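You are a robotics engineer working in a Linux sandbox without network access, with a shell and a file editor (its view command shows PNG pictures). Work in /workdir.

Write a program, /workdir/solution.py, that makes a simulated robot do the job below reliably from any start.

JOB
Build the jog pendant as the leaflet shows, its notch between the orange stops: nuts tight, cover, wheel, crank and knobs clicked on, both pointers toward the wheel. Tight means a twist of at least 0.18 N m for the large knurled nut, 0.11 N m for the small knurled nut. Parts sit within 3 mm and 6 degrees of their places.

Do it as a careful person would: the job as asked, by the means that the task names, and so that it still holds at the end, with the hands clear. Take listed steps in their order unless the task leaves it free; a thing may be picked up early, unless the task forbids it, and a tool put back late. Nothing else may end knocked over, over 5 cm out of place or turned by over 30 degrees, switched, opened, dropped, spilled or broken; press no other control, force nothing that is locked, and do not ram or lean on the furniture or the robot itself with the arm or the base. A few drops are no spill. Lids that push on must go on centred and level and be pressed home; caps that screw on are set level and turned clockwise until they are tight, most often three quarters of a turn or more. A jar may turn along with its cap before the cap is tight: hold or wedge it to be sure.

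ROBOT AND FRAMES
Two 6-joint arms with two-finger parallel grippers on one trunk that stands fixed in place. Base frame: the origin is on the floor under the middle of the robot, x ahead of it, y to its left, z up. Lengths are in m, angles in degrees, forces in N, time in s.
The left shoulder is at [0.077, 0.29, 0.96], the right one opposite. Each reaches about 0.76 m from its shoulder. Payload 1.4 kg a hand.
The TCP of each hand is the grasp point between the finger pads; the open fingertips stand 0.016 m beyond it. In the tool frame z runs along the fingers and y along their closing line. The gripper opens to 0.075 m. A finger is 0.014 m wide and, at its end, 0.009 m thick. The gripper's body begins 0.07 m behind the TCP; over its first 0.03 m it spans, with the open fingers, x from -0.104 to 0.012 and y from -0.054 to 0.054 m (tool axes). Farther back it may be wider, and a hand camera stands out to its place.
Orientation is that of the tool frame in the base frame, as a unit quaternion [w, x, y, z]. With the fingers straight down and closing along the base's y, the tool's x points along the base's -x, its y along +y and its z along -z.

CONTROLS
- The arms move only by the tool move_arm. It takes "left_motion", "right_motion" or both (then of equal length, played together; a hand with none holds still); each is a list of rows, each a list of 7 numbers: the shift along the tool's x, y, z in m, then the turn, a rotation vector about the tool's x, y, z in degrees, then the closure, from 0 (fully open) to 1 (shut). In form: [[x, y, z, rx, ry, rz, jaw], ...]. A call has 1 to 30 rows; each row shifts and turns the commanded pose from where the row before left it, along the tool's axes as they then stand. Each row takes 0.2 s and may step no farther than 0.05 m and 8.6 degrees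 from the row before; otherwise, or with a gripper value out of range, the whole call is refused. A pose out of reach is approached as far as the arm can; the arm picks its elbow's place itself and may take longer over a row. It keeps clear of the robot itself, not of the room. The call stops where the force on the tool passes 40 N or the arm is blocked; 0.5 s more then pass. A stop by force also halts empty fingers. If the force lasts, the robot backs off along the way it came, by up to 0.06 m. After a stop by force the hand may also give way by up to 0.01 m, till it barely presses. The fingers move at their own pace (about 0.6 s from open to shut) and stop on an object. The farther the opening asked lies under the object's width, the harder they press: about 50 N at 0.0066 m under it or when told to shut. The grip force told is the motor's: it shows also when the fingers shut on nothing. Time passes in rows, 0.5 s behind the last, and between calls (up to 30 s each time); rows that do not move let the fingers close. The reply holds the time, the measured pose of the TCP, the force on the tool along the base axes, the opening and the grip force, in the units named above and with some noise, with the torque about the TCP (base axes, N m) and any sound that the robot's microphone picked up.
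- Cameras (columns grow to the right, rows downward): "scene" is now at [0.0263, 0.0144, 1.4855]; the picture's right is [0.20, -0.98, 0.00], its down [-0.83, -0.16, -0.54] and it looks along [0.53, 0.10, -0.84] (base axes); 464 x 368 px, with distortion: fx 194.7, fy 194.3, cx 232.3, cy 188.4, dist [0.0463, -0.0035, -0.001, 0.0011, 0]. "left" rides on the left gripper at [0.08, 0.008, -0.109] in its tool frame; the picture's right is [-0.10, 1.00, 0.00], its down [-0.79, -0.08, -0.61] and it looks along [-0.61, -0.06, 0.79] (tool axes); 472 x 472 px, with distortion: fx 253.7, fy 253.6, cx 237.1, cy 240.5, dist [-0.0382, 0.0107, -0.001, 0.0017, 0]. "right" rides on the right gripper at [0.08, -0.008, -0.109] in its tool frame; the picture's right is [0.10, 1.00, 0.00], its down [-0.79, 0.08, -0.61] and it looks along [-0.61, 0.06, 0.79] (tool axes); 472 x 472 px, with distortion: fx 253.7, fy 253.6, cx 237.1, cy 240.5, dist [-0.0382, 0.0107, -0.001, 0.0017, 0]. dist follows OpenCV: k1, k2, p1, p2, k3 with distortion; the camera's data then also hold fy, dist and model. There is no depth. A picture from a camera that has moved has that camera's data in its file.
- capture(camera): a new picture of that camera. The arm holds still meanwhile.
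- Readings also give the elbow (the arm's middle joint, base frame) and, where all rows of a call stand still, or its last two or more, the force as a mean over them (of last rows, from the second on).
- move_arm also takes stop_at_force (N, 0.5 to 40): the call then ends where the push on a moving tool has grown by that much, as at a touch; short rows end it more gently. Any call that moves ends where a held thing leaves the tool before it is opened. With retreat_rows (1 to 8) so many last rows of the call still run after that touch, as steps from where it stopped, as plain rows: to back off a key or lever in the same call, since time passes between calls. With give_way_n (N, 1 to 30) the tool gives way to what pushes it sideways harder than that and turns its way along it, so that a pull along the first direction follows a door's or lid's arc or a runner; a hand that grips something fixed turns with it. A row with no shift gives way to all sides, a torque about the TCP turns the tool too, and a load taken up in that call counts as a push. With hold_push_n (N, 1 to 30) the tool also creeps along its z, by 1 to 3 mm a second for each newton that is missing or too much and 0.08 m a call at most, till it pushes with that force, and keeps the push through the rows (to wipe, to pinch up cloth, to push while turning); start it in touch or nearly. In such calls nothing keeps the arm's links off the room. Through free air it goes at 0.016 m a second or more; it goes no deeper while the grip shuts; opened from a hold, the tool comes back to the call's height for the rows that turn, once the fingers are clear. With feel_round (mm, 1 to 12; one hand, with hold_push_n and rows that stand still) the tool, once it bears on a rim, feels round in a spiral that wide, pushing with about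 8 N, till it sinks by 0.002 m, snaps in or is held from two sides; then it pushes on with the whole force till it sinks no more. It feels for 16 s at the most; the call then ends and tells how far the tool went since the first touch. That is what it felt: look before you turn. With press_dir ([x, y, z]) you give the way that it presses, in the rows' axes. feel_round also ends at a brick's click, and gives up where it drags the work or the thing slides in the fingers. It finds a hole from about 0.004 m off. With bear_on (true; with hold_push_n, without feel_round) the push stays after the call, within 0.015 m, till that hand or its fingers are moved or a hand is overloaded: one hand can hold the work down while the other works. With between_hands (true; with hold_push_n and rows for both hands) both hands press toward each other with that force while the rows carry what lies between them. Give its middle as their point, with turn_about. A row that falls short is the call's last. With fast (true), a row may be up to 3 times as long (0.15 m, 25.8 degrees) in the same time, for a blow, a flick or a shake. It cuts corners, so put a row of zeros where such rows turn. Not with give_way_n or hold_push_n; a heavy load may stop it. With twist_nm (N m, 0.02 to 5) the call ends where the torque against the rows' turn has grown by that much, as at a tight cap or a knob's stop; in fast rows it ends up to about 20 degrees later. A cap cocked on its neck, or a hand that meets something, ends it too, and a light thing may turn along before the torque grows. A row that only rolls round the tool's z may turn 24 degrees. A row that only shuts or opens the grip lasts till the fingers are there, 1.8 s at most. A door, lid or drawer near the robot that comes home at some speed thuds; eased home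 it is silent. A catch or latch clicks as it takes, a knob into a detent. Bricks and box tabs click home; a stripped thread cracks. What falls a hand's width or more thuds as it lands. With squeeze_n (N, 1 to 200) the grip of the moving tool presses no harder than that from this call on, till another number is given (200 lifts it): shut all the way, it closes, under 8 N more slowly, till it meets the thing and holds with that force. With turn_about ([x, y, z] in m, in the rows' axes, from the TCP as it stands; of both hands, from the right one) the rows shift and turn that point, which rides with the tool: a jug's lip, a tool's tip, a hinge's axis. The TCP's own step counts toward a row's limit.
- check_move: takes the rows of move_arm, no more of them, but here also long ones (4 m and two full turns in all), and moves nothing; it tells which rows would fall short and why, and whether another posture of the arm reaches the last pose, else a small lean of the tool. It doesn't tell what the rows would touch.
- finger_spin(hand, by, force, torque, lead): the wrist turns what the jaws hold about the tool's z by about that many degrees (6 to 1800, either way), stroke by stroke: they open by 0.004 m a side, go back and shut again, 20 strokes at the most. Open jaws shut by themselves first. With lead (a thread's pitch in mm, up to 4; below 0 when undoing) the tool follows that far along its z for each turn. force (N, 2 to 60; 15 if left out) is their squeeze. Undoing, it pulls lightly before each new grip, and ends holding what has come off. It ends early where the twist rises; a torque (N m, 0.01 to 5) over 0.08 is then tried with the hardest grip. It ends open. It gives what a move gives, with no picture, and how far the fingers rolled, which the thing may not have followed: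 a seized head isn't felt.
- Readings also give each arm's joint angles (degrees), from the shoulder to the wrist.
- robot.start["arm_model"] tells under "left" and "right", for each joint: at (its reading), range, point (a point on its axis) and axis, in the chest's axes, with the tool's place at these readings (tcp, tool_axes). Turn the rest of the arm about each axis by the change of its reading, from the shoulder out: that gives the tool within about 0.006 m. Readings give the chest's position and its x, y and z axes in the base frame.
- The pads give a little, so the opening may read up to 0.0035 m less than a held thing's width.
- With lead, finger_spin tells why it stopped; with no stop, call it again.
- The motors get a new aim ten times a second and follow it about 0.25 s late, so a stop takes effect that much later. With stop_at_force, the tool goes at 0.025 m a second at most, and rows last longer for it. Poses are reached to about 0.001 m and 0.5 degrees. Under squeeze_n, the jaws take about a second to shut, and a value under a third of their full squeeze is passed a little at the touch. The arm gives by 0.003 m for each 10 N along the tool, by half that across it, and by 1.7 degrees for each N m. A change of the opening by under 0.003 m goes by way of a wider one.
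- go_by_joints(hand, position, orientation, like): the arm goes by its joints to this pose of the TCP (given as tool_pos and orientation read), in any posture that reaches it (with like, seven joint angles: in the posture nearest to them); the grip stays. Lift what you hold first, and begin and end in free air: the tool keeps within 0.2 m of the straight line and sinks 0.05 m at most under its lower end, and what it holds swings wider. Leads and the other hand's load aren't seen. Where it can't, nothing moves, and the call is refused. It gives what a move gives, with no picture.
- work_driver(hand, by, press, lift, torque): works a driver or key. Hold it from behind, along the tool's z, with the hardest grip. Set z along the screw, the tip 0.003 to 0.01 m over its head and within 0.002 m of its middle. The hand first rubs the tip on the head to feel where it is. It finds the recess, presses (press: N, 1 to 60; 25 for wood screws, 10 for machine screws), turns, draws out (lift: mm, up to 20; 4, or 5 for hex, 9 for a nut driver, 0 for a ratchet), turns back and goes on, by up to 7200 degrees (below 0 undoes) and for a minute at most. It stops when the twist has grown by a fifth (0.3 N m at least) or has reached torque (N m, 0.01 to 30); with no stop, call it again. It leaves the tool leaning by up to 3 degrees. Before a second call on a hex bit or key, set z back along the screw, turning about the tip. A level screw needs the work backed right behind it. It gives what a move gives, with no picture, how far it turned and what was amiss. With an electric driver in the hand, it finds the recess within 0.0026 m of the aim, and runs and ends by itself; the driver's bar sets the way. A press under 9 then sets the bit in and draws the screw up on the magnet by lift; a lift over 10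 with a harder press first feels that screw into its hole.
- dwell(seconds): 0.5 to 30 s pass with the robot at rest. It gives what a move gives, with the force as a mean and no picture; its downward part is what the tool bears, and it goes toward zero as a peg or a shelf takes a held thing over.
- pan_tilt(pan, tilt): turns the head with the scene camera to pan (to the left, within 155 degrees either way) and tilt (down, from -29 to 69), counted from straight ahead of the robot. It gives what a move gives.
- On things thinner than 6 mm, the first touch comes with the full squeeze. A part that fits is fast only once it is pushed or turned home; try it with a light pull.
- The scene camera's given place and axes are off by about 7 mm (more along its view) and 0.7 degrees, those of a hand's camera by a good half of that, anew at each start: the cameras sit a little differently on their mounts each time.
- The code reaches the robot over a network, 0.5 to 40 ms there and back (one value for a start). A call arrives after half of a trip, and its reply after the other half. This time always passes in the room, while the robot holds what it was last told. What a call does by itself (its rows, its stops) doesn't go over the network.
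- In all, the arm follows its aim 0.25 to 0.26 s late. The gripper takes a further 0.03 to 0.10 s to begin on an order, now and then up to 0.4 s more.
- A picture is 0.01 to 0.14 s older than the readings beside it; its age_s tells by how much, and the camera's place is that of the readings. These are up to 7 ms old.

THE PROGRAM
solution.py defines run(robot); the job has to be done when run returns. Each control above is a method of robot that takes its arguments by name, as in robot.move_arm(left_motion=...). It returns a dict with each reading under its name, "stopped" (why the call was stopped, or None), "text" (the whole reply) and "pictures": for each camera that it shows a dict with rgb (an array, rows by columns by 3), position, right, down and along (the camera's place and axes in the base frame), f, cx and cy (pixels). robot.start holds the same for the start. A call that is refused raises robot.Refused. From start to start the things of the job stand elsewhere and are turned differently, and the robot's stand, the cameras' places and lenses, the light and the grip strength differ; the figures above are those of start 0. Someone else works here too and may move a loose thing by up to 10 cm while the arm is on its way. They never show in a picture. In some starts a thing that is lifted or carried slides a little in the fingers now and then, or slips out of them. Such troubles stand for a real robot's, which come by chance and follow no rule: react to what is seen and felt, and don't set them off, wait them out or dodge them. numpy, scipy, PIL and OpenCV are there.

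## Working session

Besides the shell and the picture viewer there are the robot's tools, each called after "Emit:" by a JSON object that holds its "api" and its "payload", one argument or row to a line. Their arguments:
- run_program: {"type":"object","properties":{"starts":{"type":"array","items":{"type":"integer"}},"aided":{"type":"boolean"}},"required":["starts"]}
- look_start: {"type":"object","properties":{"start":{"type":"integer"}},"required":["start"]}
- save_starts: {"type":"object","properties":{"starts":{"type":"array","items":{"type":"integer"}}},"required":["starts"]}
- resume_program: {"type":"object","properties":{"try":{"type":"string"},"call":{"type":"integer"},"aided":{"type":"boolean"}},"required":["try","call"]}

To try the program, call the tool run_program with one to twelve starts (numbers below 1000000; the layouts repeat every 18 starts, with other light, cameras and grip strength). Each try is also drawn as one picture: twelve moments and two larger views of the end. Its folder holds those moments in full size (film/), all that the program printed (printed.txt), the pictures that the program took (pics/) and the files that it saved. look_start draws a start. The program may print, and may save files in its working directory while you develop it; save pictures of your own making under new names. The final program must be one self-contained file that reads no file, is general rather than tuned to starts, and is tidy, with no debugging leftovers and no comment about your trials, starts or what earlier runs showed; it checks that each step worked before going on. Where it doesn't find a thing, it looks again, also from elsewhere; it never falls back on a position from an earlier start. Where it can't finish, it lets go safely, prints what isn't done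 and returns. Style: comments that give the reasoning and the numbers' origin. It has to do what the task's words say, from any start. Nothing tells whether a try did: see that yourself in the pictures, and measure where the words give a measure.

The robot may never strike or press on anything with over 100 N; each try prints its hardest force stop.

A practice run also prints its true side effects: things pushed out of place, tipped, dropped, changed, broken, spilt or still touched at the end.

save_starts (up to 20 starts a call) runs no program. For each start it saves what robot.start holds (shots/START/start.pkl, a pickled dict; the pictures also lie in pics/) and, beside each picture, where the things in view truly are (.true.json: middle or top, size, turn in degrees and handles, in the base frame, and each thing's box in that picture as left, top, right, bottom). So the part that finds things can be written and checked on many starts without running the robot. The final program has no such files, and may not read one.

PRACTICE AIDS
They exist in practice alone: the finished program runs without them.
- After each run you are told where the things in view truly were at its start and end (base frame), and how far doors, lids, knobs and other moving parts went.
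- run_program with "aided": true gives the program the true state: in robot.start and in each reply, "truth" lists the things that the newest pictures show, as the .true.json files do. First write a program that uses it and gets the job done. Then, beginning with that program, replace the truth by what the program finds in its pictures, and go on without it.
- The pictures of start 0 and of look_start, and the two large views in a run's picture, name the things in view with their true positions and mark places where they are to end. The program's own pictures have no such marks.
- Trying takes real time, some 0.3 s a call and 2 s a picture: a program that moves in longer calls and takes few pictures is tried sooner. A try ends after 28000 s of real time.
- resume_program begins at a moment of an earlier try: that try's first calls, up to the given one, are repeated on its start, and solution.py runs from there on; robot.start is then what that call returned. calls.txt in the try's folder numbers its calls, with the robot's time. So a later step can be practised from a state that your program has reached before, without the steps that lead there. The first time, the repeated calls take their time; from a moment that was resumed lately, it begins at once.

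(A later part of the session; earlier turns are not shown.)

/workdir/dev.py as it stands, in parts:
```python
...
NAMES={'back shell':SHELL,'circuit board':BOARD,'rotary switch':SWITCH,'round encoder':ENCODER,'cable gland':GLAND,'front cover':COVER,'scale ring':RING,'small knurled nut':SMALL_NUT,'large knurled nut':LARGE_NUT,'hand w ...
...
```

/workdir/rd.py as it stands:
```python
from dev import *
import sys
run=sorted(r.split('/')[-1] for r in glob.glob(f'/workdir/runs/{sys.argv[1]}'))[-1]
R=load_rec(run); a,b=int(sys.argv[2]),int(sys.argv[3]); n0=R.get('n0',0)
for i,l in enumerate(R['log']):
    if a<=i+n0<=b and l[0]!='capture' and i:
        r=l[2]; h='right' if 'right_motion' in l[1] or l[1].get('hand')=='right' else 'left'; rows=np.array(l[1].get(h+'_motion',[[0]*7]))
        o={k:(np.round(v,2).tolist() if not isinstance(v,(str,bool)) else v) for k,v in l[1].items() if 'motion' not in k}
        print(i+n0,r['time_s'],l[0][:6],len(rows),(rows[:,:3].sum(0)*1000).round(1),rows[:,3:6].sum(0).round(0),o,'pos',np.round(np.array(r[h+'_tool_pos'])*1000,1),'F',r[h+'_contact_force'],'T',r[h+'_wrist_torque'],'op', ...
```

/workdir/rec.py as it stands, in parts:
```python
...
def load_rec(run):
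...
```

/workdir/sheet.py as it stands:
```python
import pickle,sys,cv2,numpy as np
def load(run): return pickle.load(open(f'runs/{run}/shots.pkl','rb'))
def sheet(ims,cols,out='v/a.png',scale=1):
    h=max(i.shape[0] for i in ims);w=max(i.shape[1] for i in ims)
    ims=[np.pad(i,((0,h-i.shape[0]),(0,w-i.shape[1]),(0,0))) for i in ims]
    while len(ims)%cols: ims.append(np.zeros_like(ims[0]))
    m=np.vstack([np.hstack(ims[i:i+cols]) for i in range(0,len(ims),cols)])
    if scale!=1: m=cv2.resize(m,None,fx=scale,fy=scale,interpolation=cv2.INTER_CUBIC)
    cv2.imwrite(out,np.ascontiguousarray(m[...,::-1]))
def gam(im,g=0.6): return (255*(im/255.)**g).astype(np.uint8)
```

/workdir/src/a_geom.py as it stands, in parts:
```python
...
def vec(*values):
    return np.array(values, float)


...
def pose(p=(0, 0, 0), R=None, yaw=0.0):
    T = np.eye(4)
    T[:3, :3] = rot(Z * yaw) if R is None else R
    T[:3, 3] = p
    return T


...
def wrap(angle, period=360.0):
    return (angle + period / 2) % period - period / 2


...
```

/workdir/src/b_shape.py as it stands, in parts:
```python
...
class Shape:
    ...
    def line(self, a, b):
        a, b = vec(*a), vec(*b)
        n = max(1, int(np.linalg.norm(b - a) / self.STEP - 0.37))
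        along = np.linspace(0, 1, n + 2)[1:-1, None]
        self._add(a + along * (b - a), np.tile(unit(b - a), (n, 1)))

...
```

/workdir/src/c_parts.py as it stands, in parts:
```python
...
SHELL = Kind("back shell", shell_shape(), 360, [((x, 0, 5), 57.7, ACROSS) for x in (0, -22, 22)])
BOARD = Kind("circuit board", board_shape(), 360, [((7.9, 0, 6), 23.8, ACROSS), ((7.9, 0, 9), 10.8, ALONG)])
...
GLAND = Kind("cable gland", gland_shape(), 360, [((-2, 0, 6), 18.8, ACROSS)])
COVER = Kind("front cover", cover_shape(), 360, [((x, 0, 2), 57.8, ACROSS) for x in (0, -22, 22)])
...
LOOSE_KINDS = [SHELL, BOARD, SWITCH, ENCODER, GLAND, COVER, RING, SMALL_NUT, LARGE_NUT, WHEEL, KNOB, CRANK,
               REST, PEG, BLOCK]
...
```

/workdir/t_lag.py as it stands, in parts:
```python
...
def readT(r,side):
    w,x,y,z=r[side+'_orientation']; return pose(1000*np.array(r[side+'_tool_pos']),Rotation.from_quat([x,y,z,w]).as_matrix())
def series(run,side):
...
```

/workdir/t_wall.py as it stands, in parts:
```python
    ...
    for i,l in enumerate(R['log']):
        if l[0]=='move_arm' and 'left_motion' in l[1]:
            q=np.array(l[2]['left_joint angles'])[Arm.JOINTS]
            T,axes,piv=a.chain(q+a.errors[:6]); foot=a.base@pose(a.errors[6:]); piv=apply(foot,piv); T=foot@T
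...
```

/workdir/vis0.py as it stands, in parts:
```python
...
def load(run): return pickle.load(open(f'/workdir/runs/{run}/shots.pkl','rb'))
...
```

```bash
cd /workdir && W=260 ./lg '026*' | grep " stroke " | cut -d' ' -f4- | sed 's/twist //; s/None //; s/d nut //g; s/\[\]//; s/\[-44 [01] 49\] 14[56] 0//; s/ -40.00//; s/stopped in row/row/;s/(left hand): //' | tail -n +35; cat runs/026_start5/printed.txt | tail -5 | cut -c1-300
```

```text
0 15 [-2.2 0.4 -0.9] [0.9 -0.7 1.0] 0.07 0.01 [-3.4 1.5 1.8] 22.60  [-10 0 52] -132 0 
1 15 [0 -0.5 0.9] [-0.4 0.4 0.7] 0.12 0.05 [2.5 -2.2 -0.2] 22.70  [-10 0 52] 158 0 
2 15 [1.0 1.3 0.7] [0.7 -1.3 0.8] 0.17 -0.05 [4.0 -2.7 -1.2] 22.40  [-10 0 52] 85 0 
3 20 [0.4 0.5 -1.5] [0.5 -0.8 -0.4] 0.10 0.01 [1.3 -1.5 1.4] 22.50  [-10 0 51] 12 0 
4 25 [1.0 0 0.0] [0.8 -0.1 0.0] 0.07 0.06 [1.3 -1.7 1.5] 22.50  [-10 0 51] -66 0 
5 30 [-0.2 -0.2 -0.0] [0.5 -0.9 0.7] 0.12 0.00 [3.5 -1.7 0.8] 22.40  [-10 0 51] -145 0 
6 35 [-0.3 -1.6 0.4] [1.2 -0.8 -0.6] 0.07 0.01 [2.5 -2.1 0.7] 22.30  [-10 0 51] 133 0 
0 15 [0.5 1.0 -0.1] [0.6 -1.1 1.1] 0.04 0.02 [-1.0 0 1.8] 25.00 [46 -1 58] 126 0  [-10 0 51] 133 0 
1 15 [-1.4 -2.1 0.8] [-0.5 0.7 1.1] 0.00 0.06 [-7.4 3.3 0.7] 25.10 [46 -1 58] 49 0  [-10 0 51] 133 0 
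2 15 [2.4 -3.5 1.1] [1.3 -1.7 -0.4] 0.11 -0.05 [3.5 -2.6 -0.4] 25.50 [46 0 57] -23 0  [-10 0 51] 133 0 
3 15 [0.2 -1.5 1.1] [1.5 -1.0 0.6] 0.06 0.03 [-2.6 2.4 0.1] 25.60 [46 -1 57] -95 0  [-10 0 51] 133 0 
4 15 [2.1 1.8 1.1] [-1.6 -0.2 -2.6] 0.11 0.05 [-0.1 -0.2 -2.8] 26.00 [46 -1 57] -167 0  [-10 0 51] 133 0 
5 15 [-2.4 0.7 -3.4] [-0.8 0.7 -0.7] 0.11 0.01 [-4.0 1.4 2.8] 25.50 [46 -1 57] 121 0  [-10 0 51] 133 0 
6 15 [-0.1 0.6 1.1] [-0.1 -0.9 -0.6] 0.05 0.04 [-2.4 0.9 0.1] 25.60 [46 -1 57] 49 0  [-10 0 51] 133 0 
7 15 [-2.8 -0.6 -2.2] [0.2 -3.4 0.9] 0.08 0.05 [1.6 -1.9 1.1] 25.60 [46 -1 56] -23 0  [-10 0 51] 133 0 
8 15 [0.9 -4.8 0.9] [-1.7 1.0 0.8] 0.08 0.06 [-6.7 1.9 -0.3] 25.10 [46 0 56] -95 0  [-10 1 51] 133 0 
9 15 [0.8 -3.6 1.0] [-0.1 -0.1 0.8] 0.05 0.00 [1.9 -1.8 1.5] 25.70 [46 0 56] -166 0  [-10 0 51] 133 0 
10 15 [2.4 -0.9 1.1] [1.7 -1.2 -0.0] 0.09 0.01 [3.3 -2.3 0.1] 25.50 [46 -1 56] 122 0  [-10 0 51] 133 0 
11 15 [1.8 -0.2 -0.4] [2.1 -1.4 -0.1] 0.02 0.00 [-1.3 0.3 0.7] 25.40 [46 -1 56] 49 0  [-10 0 51] 133 0 
12 15 [0.3 -0.7 0.9] [-0.1 0.4 0.8] 0.08 0.00 [1.2 -0.6 2.3] 25.50 [46 -1 55] -22 0  [-10 0 51] 133 0 
13 15 [-1.0 1.3 -1.4] [0.1 -0.5 -0.4] 0.08 0.03 [-1.7 0.3 0.3] 25.50 [46 -1 55] -94 0  [-10 0 51] 133 0 
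14 15 [-0.8 1.7 -2.4] [-0.3 -0.8 0.9] 0.22 0.08 [-6.4 1.7 0.3] 25.20 [46 -1 55] -160 0  [-10 0 51] 133 0 
15 20 [-2.8 -1.4 1.0] [-12.6 7.6 -2.4] -0.02 0.03 -36.91 [-3.0 0.9 -0.6] 24.90 row 10 the held [46 0 55] -166 0  [-10 0 51] 133 0 
16 25 [0.7 -1.8 -3.4] [2.1 0.4 -7.3] 0.04 0.01 14.39 [-5.8 2.9 0.3] 25.30 row 4 the held t [46 0 55] -166 0  [-10 0 51] 133 0 
17 30 [-1.2 3.6 1.2] [-0.3 3.7 -1.5] 0.07 0.01 19.92 [-2.3 0.5 -0.4] 25.10 row 4 the torque [46 -2 56] -176 0 [-44 1 51] 145 0 [-10 0 52] 132 0 ['pop']
18 35 [-2.6 5.3 -1.9] [0.8 1.4 -0.4] -0.02 0.06 15.46 [-0.1 0.8 0.6] 25.70 row 5 the torque [46 -2 56] -177 0 [-44 1 51] 145 0 [-10 0 52] 133 0 ['pop']
<run_path>.Bump: the left arm was stopped: stopped in row 4 (left hand): the force on the tool passed its limit at 40 N (the readings are from after the stop); the commanded pose is now the measured o
real 1668 cpu 266
```

View /workdir/runs/026_start5/film.png

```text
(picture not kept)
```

```bash
cd /workdir
grep -H "left the tool\|slid\|thud" runs/0{1[3-9],2[0-3]}*/log.txt | grep -v TROUBLE | sed 's/runs.//; s/.log.txt//; s/; the commanded.*//; s/>> move_arm//; s/  */ /g' | cut -c1-120; for r in 023_start13; do W=150 ./lg $r 225 360 "descend\|hold \|hover\|offset"; done
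```

```text
019_start5: 94 148s stopped in row 6 (left hand): the held thing left the tool
019_start5:<run_path>.Trouble: the left arm was stopped: stopped in row 6 (left hand): the held thing left the tool
021_start13: 659 860s stopped in row 7 (left hand): the held thing left the tool
021_start13: 660 860s stroke 16 859.60 stopped in row 7 (left hand): the held thing left the tool
022_start5: 339 475s stopped in row 6 (left hand): the held thing left the tool
023_start1: 814 1056s heard: pop stopped in row 14 (left hand): the held thing left the tool
023_start1: 814 1056s stroke 0 15 [0.0 1.0 -0.8] twist -0.04 107.88 [-1.1 0.7 0.2] 22.40 stopped in row 14 (left hand): 
023_start13: raise (Trouble if "left the tool" in stopped else Bump)(f"the {self.side} arm was stopped: {stopped}")
023_start3:1187 1608s stopped in row 8 (left hand): the held thing left the tool
023_start3:1187 1608s stroke 1 22.00 [1.1 9.6 -1.9] twist -0.05 14.08 [-0.8 -0.4 2.2] 4.20 stopped in row 8 (left hand):
023_start3:1188 1609s stopped in row 1 (left hand): the held thing left the tool
023_start5: 663 958s stopped in row 14 (left hand): the held thing left the tool
023_start5: 663 958s stroke 0 15 [-0.7 1.4 -1.0] twist -0.02 108.23 [-2.7 1.9 0.4] 21.80 stopped in row 14 (left hand): 
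023_start5: 767 1125s stopped in row 14 (left hand): the held thing left the tool
023_start5: 767 1125s stroke 2 15 [6.7 8.1 3.1] twist -0.03 109.32 [-1.4 2.3 0.5] 0.90 stopped in row 14 (left hand): th
226 327s TROUBLE the rotary switch is no longer where it was
233 338s inspect rotary switch 0.01 [8.6 -8.8 -1.5 0 0 78.4] tilt 0.32 [-65.6 271.0 20.0] #101
235 341s found witch 0.64 rest 0.55 | missing
239 346s inspect rotary switch 0.49 [-0.3 2.5 0.9 0 -0.2 -0.4] tilt 0.03 [-107.2 333.3 20.9] #104
239 346s errand far switch left 2.06 yaw 18.48 lean 20.00 open 33.80
252 361s >> move_arm left hand out of reach, approached as far as the arm can: row 1 (row 1: the arm would meet the robot's body; short by 0.003 m and
252 361s TROUBLE go_by_joints was refused: it found no way there; nothing moved
259 372s inspect rotary switch 0.50 [1.2 0.8 -1.7 -0.1 -0.1 0.6] tilt 0.45 [-107.4 333.6 21.2] #111
259 372s errand far switch left 2.74 yaw -71.60 lean 20.00 open 33.80
272 387s down [0.6 -0.4 0.1 -0.4 -0.3 -1.4] tips 7.30 1.70
273 388s grip 18.50 19.80
287 406s standing far switch [-1.5 1.9 -7.4 0.2 0.9 0.3] 4.70
289 408s shoved far switch [-1.8 1.5 -6.8 -0.1 3.1 1.1] 7.60
291 410s eased far switch [-1.6 1.5 -7.1 -0.4 2.1 0.9] 2.80
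300 422s standing far switch [-0.2 0 -7.7 -0.4 0.1 0.4] 7.40
302 424s shoved far switch [-0.4 -0.2 -7.4 -1.5 1.2 0.5] 9.20
304 426s eased far switch [-0.3 -0.2 -7.4 -0.7 1.1 0.7] 5.70
317 441s standing far switch [-1.2 -0.4 -7.5 -0.3 0.5 -0.2] 5.00
319 443s shoved far switch [-1.4 -0.7 -7.2 -1.4 1.9 0.1] 8.10
321 445s eased far switch [-1.4 -0.9 -7.3 -1.3 1.6 0.5] 4.60
334 459s standing far switch [0.3 0.1 2.3 0 0.6 -0.3] 1.70
336 461s shoved far switch [0.3 0 2.3 -1.0 0.5 -0.6] 5.20
338 464s eased far switch [0.2 0 2.3 -0.5 0.7 -0.2] 1.40
347 477s seated rotary switch 0.17 [0 0 0.0 0 0.0 0.0] [-9.8 0.5 23.2] [True, False] #149
347 477s TROUBLE the far switch does not sit in its place
354 489s inspect rotary switch 0.22 [10.3 5.6 -23.4 0 0.1 30.0] tilt 0.06 [0.5 6.1 19.7] #151
358 498s found | missing rotary switch
```

```bash
cd /workdir && ls -d runs/*start4 runs/*start6 runs/*start11; cat t_find.py; sed -n 20,60p dev.py; cat rec.py; ls shots | tr '\n' ' '
```

```text
runs/010_start4
runs/011_start11
runs/011_start6
from dev import *
import time,sys
def truths(R):
    TR={}
    for l in R['log'][:75]:
        for t in l[2].get('truth',[]):
            if t['name'] in NAMES and 'yaw' in t: TR[(t['name'],tuple(np.round(t['centre'],2)))]=t
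    return list(TR.values())
for run in sys.argv[1:]:
    R=load_rec(run); TR=truths(R); C=pose([*[t for t in TR if 'cradle' in t['name']][0]['centre'][:2],.74]); C[:3,3]*=1000
    st=R['check']['survey']; n=sum(l[0]=='capture' for l in R['log'][:st['n']+1]); vs=[getview(R,i) for i in range(1,n+1) if i in R['views']]
    t0=time.time(); plan=Plan(vs,*EXTENT); room=st['bench']['room']; plan.region=(plan.grid@room[:,:2].T+room[:,2]).max(axis=-1)<25
    cr=Thing(CRADLE,pose()); F=identify(plan,[k for k in LOOSE_KINDS for _ in range(k.count)],[cr]); used=[]; out=[]
    for t in TR:
        k=NAMES[t['name']]
        if k is CRADLE: continue
        T=truth_T(t,C); c=[f for f in F if f.kind is k and np.linalg.norm(f.middle-(vec(*t['centre'])*1000-C[:3,3]))<16]
        if not c:
            P=plan.proposals(k,k.count+3); bv=best_views(vs,k,T,[cr.body],2)
            out.append(f'MISS {k.name}{T[:2,3].round()} prop {[int(np.linalg.norm((p-T)[:2,3])) for p in P]} views {[v.index for v in bv]} q {examine(bv,k,T,[cr.body]).quality if bv else 0:.2f}'); continue
        f=c[0]; used.append(f); dy=wrap(yaw_of(f.T)-yaw_of(T),k.turn) if k.turn else 0
        if f.quality<.45 or abs(dy)>8 or abs(tilt_of(f.T)-t['tilt'])>4: out.append(f"{k.name[-5:]} {f.quality:.2f} yaw{dy:.0f} t{tilt_of(f.T):.0f}/{t['tilt']} z{f.middle[2]:.0f}/{t['centre'][2]*1000-740:.0f}")
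    print(run,len(vs),round(time.time()-t0,1),'; '.join(out),'  FALSE',[(f.kind.name,f.middle.round(),round(f.quality,2)) for f in F if f not in used])
def getview(R,i):
    d=R['views'][i]; p=R['pic'](i); v=View(p,d['cam'],list(zip([FINGERS[-1],FINGERS[1],PALM],d['gripper']))); v.rgb=p['rgb']; v.index=i
    v.things=[(KN[n].shape,T) for n,T in d['things']]; v.named=d['things']; return v
def show(run,ids,cols=3,crop=None,scale=1,edges=True,g=0.6):
    R=load_rec(run) if isinstance(run,str) else run; ims=[]
    for i in ids:
        if i in R['views']:
            v=getview(R,i); im=cv2.resize(gam(v.rgb,g),None,fx=scale,fy=scale,interpolation=cv2.INTER_CUBIC)
            for k,it in enumerate(v.things if edges else []):
                _,uv,_=v.edges([it],v.things[:k]+v.things[k+1:])
                for u in uv: cv2.circle(im,tuple(np.round(((u+.5)*scale-.5)*8).astype(int)),4,(255,0,255) if k else (0,200,255),-1,cv2.LINE_AA,3)
        else: im=cv2.resize(gam(R['pic'](i)['rgb'],g),None,fx=scale,fy=scale,interpolation=cv2.INTER_CUBIC)
        if crop: im=im[int(crop[1]*scale):int(crop[3]*scale),int(crop[0]*scale):int(crop[2]*scale)]
        im=np.ascontiguousarray(im[::-1,::-1]); cv2.putText(im,str(i),(4,16),0,.55,(255,255,0),2); ims.append(im)
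    sheet(ims,min(cols,len(ims)))
import pickle,glob,json,cv2,numpy as np
np.set_printoptions(precision=2,suppress=True,linewidth=200)
def load_rec(run):
    R=pickle.load(open(f'/workdir/runs/{run}/rec.pkl','rb'))
    files=sorted([f for f in glob.glob(f'/workdir/runs/{run}/pics/*.png') if not f.split('/')[-1].startswith('000_')],key=lambda f:int(f.split('/')[-1].split('_')[0]))
    caps=[l for l in R['log'] if l[0]=='capture']
    files=files[len(files)-len(caps):]
    def pic(i):
        l=caps[i-1]; p=dict(l[2]['pictures'][l[1]['camera']]); p['rgb']=cv2.imread(files[i-1])[...,::-1].copy(); p['index']=i; return p
    R['pic']=pic; R['caps']=caps; R['files']=files
    return R
0 1 10 11 12 13 14 15 16 17 2 3 4 5 6 7 8 9 
```

```bash
cd /workdir && cat > t.py <<'E'
from dev import *
for run in ('010_start4','011_start6','011_start11'):
    R=load_rec(run); print(run,len(R['caps']),set(m[0] for m in R['marks']))
    print([(m[0],m[1]) for m in R['marks'] if m[0] in('part','survey')][:60])
    for i,l in enumerate(R['caps']):
        for t in l[2].get('truth',[]):
            if t.get('tilt',0)>60 and t.get('box') is not None: print(i+1,t['name'][:7],t['box'],end='; ')
    print([{k:v for k,v in t.items()} for t in R['log'][0][2].get('truth',[]) if t.get('tilt',0)>60])
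E
python3 t.py | cut -c1-900; cat parts_data.py | head -30
```

```text
010_start4 91 {'part'}
[('part', {'name': 'back shell', 'centre': [0.397, 0.166, 0.749], 'size': [0.058, 0.156, 0.018], 'yaw': -87.0, 'tilt': 0, 'foot_top_z': [0.74, 0.758]}), ('part', {'name': 'back shell', 'centre': [0.397, 0.166, 0.749], 'size': [0.058, 0.156, 0.018], 'yaw': -87.0, 'tilt': 0, 'foot_top_z': [0.74, 0.758]}), ('part', {'name': 'back shell', 'centre': [0.397, 0.166, 0.749], 'size': [0.058, 0.156, 0.018], 'yaw': -87.0, 'tilt': 0, 'foot_top_z': [0.74, 0.758]}), ('part', {'name': 'back shell', 'centre': [0.397, 0.166, 0.749], 'size': [0.058, 0.156, 0.018], 'yaw': -87.0, 'tilt': 0, 'foot_top_z': [0.74, 0.758]}), ('part', {'name': 'back shell', 'centre': [0.397, 0.166, 0.749], 'size': [0.058, 0.156, 0.018], 'yaw': -87.0, 'tilt': 0, 'foot_top_z': [0.74, 0.758]}), ('part', {'name': 'back shell', 'centre': [0.397, 0.166, 0.749], 'size': [0.058, 0.156, 0.018], 'yaw': -87.0, 'tilt': 0, 'foot_top_z': [0.7
[{'name': 'crank handle', 'centre': [0.437, -0.297, 0.746], 'size': [0.013, 0.013, 0.027], 'yaw': -114.0, 'tilt': 86, 'foot_top_z': [0.736, 0.756]}]
011_start6 36 {'scene', 'survey', 'truth', 'cal', 'C', 'part', 'park', 'touch'}
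[('survey', 17), ('survey', 18), ('survey', 19), ('survey', 20), ('survey', 31), ('survey', 32), ('survey', 33), ('survey', 34), ('part', {'name': 'scale ring', 'centre': [0.391, -0.051, 0.751], 'size': [0.055, 0.055, 0.006], 'yaw': -50.0, 'tilt': 0, 'foot_top_z': [0.748, 0.754]}), ('part', {'name': 'scale ring', 'centre': [0.391, -0.051, 0.751], 'size': [0.055, 0.055, 0.006], 'yaw': -50.0, 'tilt': 0, 'foot_top_z': [0.748, 0.754]})]
[]
011_start11 34 {'scene', 'survey', 'truth', 'cal', 'C', 'part', 'park', 'touch'}
[('survey', 16), ('survey', 17), ('survey', 18), ('survey', 19), ('part', {'name': 'circuit board', 'centre': [0.425, 0.492, 0.758], 'size': [0.049, 0.132, 0.018], 'yaw': -20.0, 'tilt': 16, 'foot_top_z': [0.742, 0.774]}), ('part', {'name': 'circuit board', 'centre': [0.425, 0.492, 0.758], 'size': [0.049, 0.132, 0.018], 'yaw': -20.0, 'tilt': 16, 'foot_top_z': [0.742, 0.774]}), ('survey', 29), ('survey', 30), ('survey', 31), ('survey', 32), ('part', {'name': 'scale ring', 'centre': [0.296, 0.01, 0.753], 'size': [0.055, 0.055, 0.006], 'yaw': 31.0, 'tilt': 23, 'foot_top_z': [0.736, 0.771]}), ('part', {'name': 'scale ring', 'centre': [0.296, 0.01, 0.753], 'size': [0.055, 0.055, 0.006], 'yaw': 31.0, 'tilt': 23, 'foot_top_z': [0.736, 0.771]})]
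[]
from rec import *
from sheet import sheet,gam
for f in ('a_geom','b_shape','c_parts','d_view','e_arm'): exec(open(f'/workdir/src/{f}.py').read())
import os
RUNS=os.environ.get('RUNS','009_start5 010_start0 010_start4').split()
RECS={r:load_rec(r) for r in RUNS}
def part_views(name):
    out=[]
    for r,R in RECS.items():
        for m in R['marks']:
            if m[0]=='part' and m[1]['name']==name:
                p=R['pic'](m[2]); v=View(p,m[3]); v.rgb=p['rgb']; v.gripper=[(s,inv(m[4])@T) for s,T in fingers_at(m[5])+[(PALM,pose())]]
                v.truth=m[1]; v.run=r; v.index=m[2]; out.append(v)
    return out
def crop(v,c,half,scale,g=0.6,im=None):
    uv=v.pixels(np.array(c)[None])[0]
    M=np.array([[-scale,0,half*scale+scale*uv[0]],[0,-scale,half*scale+scale*uv[1]]],float)
    return cv2.warpAffine(gam(v.rgb,g),M,(int(2*half*scale),int(2*half*scale)),flags=cv2.INTER_CUBIC),M
if __name__=='__main__':
    import collections
    for r,R in RECS.items():
        print(r,collections.Counter((m[1]['name'],tuple(m[1]['centre']),m[1]['yaw'],m[1]['tilt']) for m in R['marks'] if m[0]=='part'))
    vs=part_views('back shell')
    ims=[crop(v,np.array(v.truth['centre'])*1000,170,1.5,0.5)[0] for v in vs[:12]]
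    sheet(ims,4)
```

```bash
cd /workdir && cat > t.py <<'E'
from dev import *
R=load_rec('010_start4'); ims=[]
for name,n in (('front cover',3),('crank handle',1)):
    ms=[m for m in R['marks'] if m[0]=='part' and m[1]['name']==name]; print(name,[m[2] for m in ms],ms[0][1] if ms else '')
    for m in ms[:n]: ims.append(gam(R['pic'](m[2])['rgb'],.5)[::-1,::-1])
R=load_rec('011_start6')
print([m[0] if m[0]!='survey' else m[1] for m in R['marks']])
for i in (17,18): ims.append(gam(R['pic'](i)['rgb'],.5)[::-1,::-1])
sheet(ims,3)
E
python3 t.py | cut -c1-400
```

```text
front cover [53, 54, 55, 56, 57, 58] {'name': 'front cover', 'centre': [0.444, -0.083, 0.746], 'size': [0.058, 0.156, 0.013], 'yaw': 92.0, 'tilt': 0, 'foot_top_z': [0.74, 0.753]}
crank handle [68, 69, 70, 71, 72] {'name': 'crank handle', 'centre': [0.437, -0.297, 0.746], 'size': [0.013, 0.013, 0.027], 'yaw': -114.0, 'tilt': 86, 'foot_top_z': [0.736, 0.756]}
['scene', 'park', 'park', 'C', 'cal', 'cal', 'cal', 'cal', 'cal', 'cal', 'cal', 'cal', 'touch', 'touch', 17, 18, 19, 20, 'cal', 'cal', 'cal', 'cal', 'cal', 'cal', 'cal', 'cal', 31, 32, 33, 34, 'part', 'part', 'truth']
```

View /workdir/v/a.png

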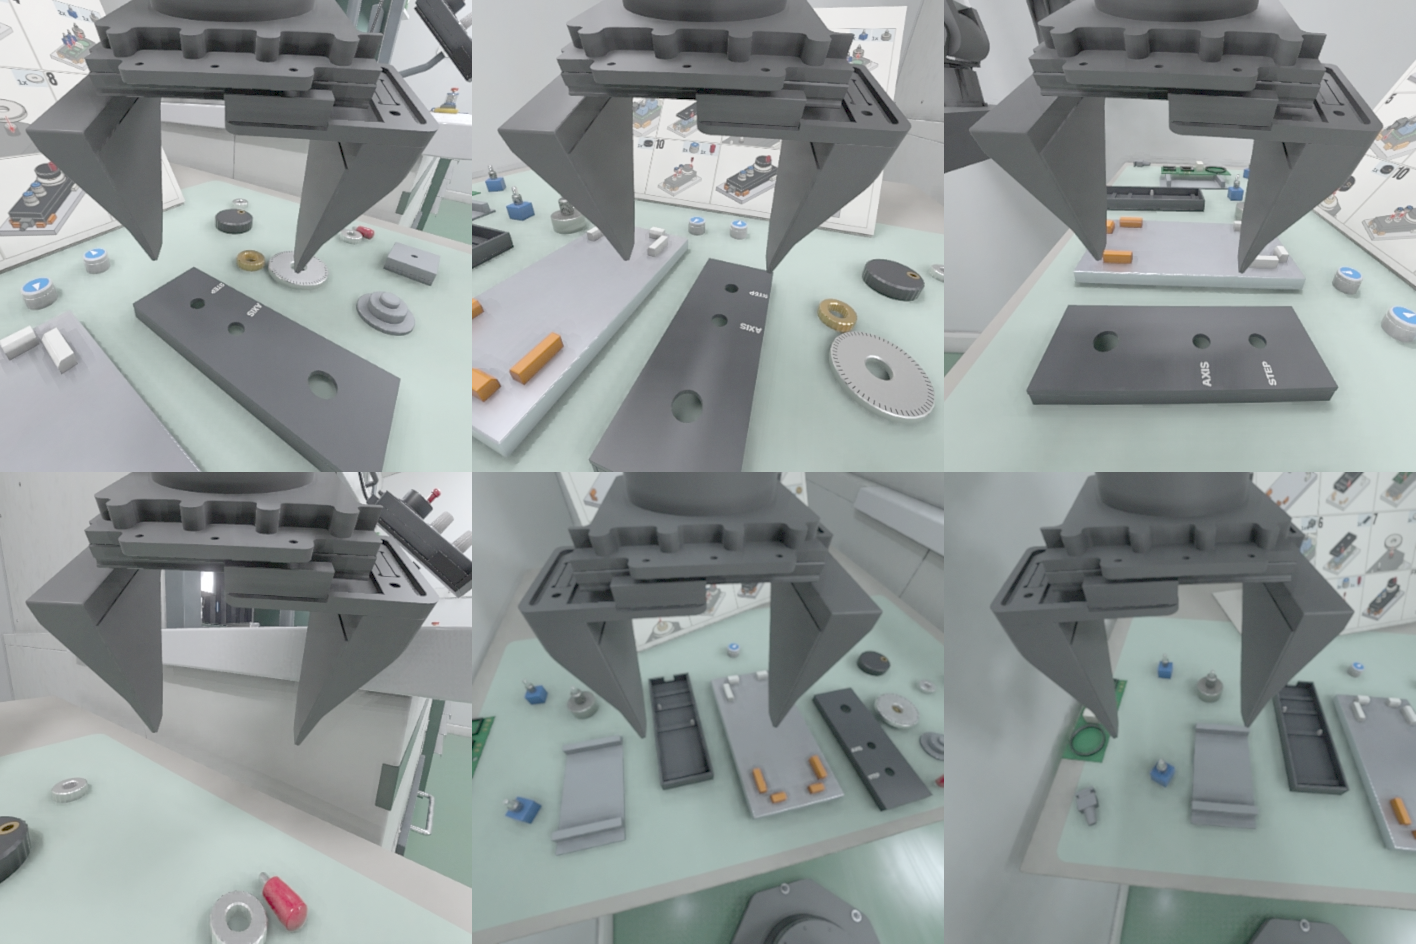

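```bash
cd /workdir
cat > t.py <<'E'
from dev import *
import json
def layout(n):
    TR={}
    for f in glob.glob(f'shots/{n}/**/*.true.json',recursive=True):
        d=json.load(open(f)); d=d if isinstance(d,list) else d.get('things',d)
        for t in d:
            if t.get('name') in NAMES and 'yaw' in t: TR[(t['name'],tuple(t['centre']))]=t
    return list(TR.values())
if __name__=='__main__':
  for n in range(18):
    TR=layout(n); c=[t for t in TR if 'cradle' in t['name']]
    miss=[k.name[-5:] for k in LOOSE_KINDS for _ in range(k.count-sum(NAMES[t['name']] is k for t in TR))]
    print(n,c[0]['centre'][:2] if c else None,[(t['name'][-5:],t['tilt'],round(t['centre'][2]*1000-740)) for t in TR if t['tilt']>2 or t['foot_top_z'][0]>.742],[(t['name'][-5:],wrap(t['yaw']+90)) for t in TR if NAMES[t['name']] in(SHELL,COVER,BOARD,GLAND) and abs(wrap(t['yaw']+90))>100],'unseen',*miss)
E
python3 t.py; cp t.py lay.py
```

```text
0 [0.45, 0.08] [(' ring', 5, 5), ('d nut', 19, 8)] [('board', 113.0), ('gland', 159.0)] unseen crank  rest g peg block
1 [0.45, 0.03] [(' ring', 16, 10)] [] unseen  rest g peg block
2 None [(' ring', 25, 14)] [('gland', 178.0)] unseen g peg block
3 None [('board', 0, 25)] [] unseen crank  rest g peg block
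4 [0.45, 0.03] [('board', 0, 25), ('andle', 86, 6)] [('gland', 174.0), ('cover', -178.0)] unseen knob g peg block
5 [0.4, 0.13] [('board', 12, 22)] [] unseen witch  rest g peg block
6 None [(' ring', 0, 11)] [('shell', -180.0), ('board', 179.0)] unseen  rest block
7 None [('board', 0, 25), (' ring', 7, 14)] [('gland', 148.0)] unseen  rest g peg
8 [0.4, 0.08] [('board', 7, 17), (' ring', 13, 9)] [('board', 170.0)] unseen gland g peg block
9 [0.4, 0.13] [('board', 5, 25), (' ring', 0, 16)] [('board', -143.0)] unseen witch  rest g peg block
10 None [(' ring', 0, 16)] [] unseen  rest g peg block
11 [0.4, 0.18] [('board', 16, 18), (' ring', 23, 13)] [('shell', -161.0), ('gland', -133.0)] unseen coder  rest g peg block
12 None [(' ring', 5, 9)] [('board', -104.0)] unseen g peg block
13 None [('board', 9, 23)] [] unseen  rest block
14 None [('board', 26, 19), (' ring', 10, 8)] [('board', 150.0)] unseen  rest g peg block
15 None [('board', 30, 20), (' ring', 0, 17)] [] unseen  rest block
16 None [('board', 10, 23)] [('board', 128.0)] unseen witch knob  rest g peg block
17 None [('board', 18, 22), ('d nut', 16, 7)] [('gland', -126.0)] unseen  rest block
```

```bash
cd /workdir && cat > t.py <<'E'
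from dev import *
import pickle
def P(r,s): 
    q=r[s+'_orientation']; return pose(1000*vec(*r[s+'_tool_pos']),Rotation.from_quat([*q[1:],q[0]]).as_matrix())
seen=0
for f in sorted(glob.glob('runs/0[12]*/rec.pkl')):
    R=pickle.load(open(f,'rb')); L=R['log']
    for i,(n,k,r) in enumerate(L):
        if n=='move_arm' and 'out of reach' in r['text']:
            s='left' if 'left_motion' in k else 'right'; line=[l for l in r['text'].split('\n') if 'out of reach' in l][0]
            if 'body' in line:
                T=P(r,s); print(f[5:16],i,s,T[:3,3].round(),'z',T[:3,2].round(2),'x',T[:3,0].round(2),np.round(r[s+'_joint angles']),line[62:150].replace("the arm would meet the robot's",''))
                if not seen: print(line); seen=1
E
python3 t.py | cut -c1-330 | head -24
```

```text
023_start13 252 left [289. 362. 790.] z [ 0.37  0.11 -0.92] x [-0.87 -0.32 -0.38] [-16.   1.   0. 153.   3.  90.   4.] 1 (row 1:  body; short by 0.003 m and 0.0 degrees)
left hand out of reach, approached as far as the arm can: row 1 (row 1: the arm would meet the robot's body; short by 0.003 m and 0.0 degrees)
023_start13 447 right [ 262. -335.  870.] z [ 0.52  0.02 -0.85] x [-0.86  0.03 -0.52] [-15. -31.   0. 155.  26.  81. -11.]  3 (row 3:  body; short by 0.017 m and 6.0 degrees)
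023_start13 451 right [ 262. -336.  873.] z [ 0.49  0.02 -0.87] x [-0.87  0.03 -0.49] [-14. -30.   0. 153.  28.  82. -11.]  2 (row 2:  body; short by 0.014 m and 5.0 degrees)
023_start13 455 right [ 262. -338.  879.] z [ 0.46  0.02 -0.89] x [-0.89  0.04 -0.46] [-14. -28.   0. 150.  31.  83. -11.]  2 (row 2:  body; short by 0.011 m and 4.0 degrees)
```

```bash
cd /workdir && W=140 ./lg 019_start5 84 96; python3 rd.py 019_start5 88 94 | cut -c1-150; W=140 ./lg 022_start5 326 365 "descend\|hover"; python3 rd.py 022_start5 333 339 | cut -c1-150; echo; grep -h "hold " runs/02[1236]*/log.txt | awk '{gsub(/[\[\]]/,""); if ($4>$5+0.08 && $5>0 && ($6*$6+$8*$8>4)) print}' | head -20
```

```text
84 139s hover 0.67 [-9.4 116.4 -1.4] #39
84 139s descend 16.76 [0 -0.4 0.1 0 -0.1 0.3]
86 140s hover 0.65 [-9.3 116.3 -1.4] #40
88 142s hover 0.67 [-9.2 116.2 -1.4] #41
89 142s hover 0.67 [-9.2 116.1 -1.5] #42
89 142s down [-0.4 -0.1 0 0 0.2 0.3] tips 3.54 0.00
90 144s grip 56.90 57.70
91 144s hold 0.67 [-0.1 -0.1 0.1 0.1 0 -0.0] open 56.90 #43
93 146s hold 0.67 [0 0 0 0.1 0 -0.0] open 56.90 #44
94 148s >> move_arm stopped in row 6 (left hand): the held thing left the tool; the commanded pose is now the measured one
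90 144.2 move_a 1 [0. 0. 0.] [0. 0. 0.] {} pos [393.5 247.2 759.8] F [1.5, -0.7, 0.9] T [0.0, 0.02, 0.02] op 0.0569 
92 145.8 move_a 4 [  0.2   0.2 -10.1] [-0. -0.  0.] {} pos [390.  246.7 766.5] F [0.1, 0.2, -1.7] T [0.0, -0.04, -0.04] op 0.0569 
94 148.2 move_a 6 [  3.3   0.8 -42.3] [0. 1. 0.] {} pos [387.5 246.9 808.5] F [0.5, 0.3, 0.8] T [-0.03, 0.03, -0.02] op 0.0 stopped in row 6 (left han
334 469s down [-0.1 -0.4 1.1 0 0.1 -0.1] tips 6.38 0.50
335 470s grip 33.90 35
336 470s hold 0.58 0.00 [-0.2 0 -0.1 -0.2 0.7 0.0] open 33.90 #144
338 472s hold 0.57 0.00 [-0.1 -0.1 -0.1 0.1 -0.1 -0.0] open 33.90 #145
339 475s >> move_arm stopped in row 6 (left hand): the held thing left the tool; the commanded pose is now the measured one
339 475s TROUBLE the left arm was stopped: stopped in row 6 (left hand): the held thing left the tool; the commanded pose is now the measure
343 480s found coder 0.58 | missing
347 485s inspect encoder 0.59 [1.2 -0.6 0.4 0 0.3 5.1] tilt 0.29 [86.7 367.2 22.9] #148
347 485s errand encoder left 4.06 yaw -85.01 lean 20.00 open 49
365 510s TROUBLE the left arm cannot reach [ 85. 360. 49.]
335 470.4 move_a 1 [0. 0. 0.] [0. 0. 0.] {} pos [484.5 472.  763.1] F [3.1, -0.1, 0.6] T [-0.04, 0.03, 0.01] op 0.0339 
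337 471.9 move_a 4 [  0.5   0.1 -10. ] [-0. -0.  0.] {} pos [480.3 469.4 765.6] F [8.8, 3.2, -3.2] T [0.01, -0.05, 0.0] op 0.0339 
339 474.6 move_a 6 [  2.4  -3.3 -59.6] [ 0. -0.  0.] {} pos [480.4 468.7 827.5] F [0.6, 0.4, 0.4] T [0.01, 0.02, -0.01] op 0.0 stopped in row 6 (left 

 928 1237s hold 0.40 0.31 -3.6 -0.2 0.2 -0.0 0.3 -0.0 open 52.30 #390
 932 1242s hold 0.48 0.36 2.7 -0.5 0.7 0.6 8.2 -0.1 open 52.30 #392
 949 1262s hold 0.36 0.26 -2.6 0.3 0.4 -0.2 -4.2 0.0 open 51.90 #400
1249 1649s hold 0.40 0.22 -4.4 -0.4 0.5 0.1 -1.0 -0.0 open 51.70 #526
1272 1675s hold 0.52 0.37 2.3 0.4 1.2 -0.1 8.0 0.0 open 51.70 #537
1524 2110s hold 0.33 0.24 3.9 1.6 -2.5 0.0 4.1 -0.0 open 24.10 #559
1528 2115s hold 0.40 0.26 4.3 3.4 -2.6 0.3 2.4 -0.2 open 23.70 #561
 361  532s hold 0.49 0.33 -2.0 0.1 -0.1 0.0 -7.1 0.2 open 17.80 #155
```

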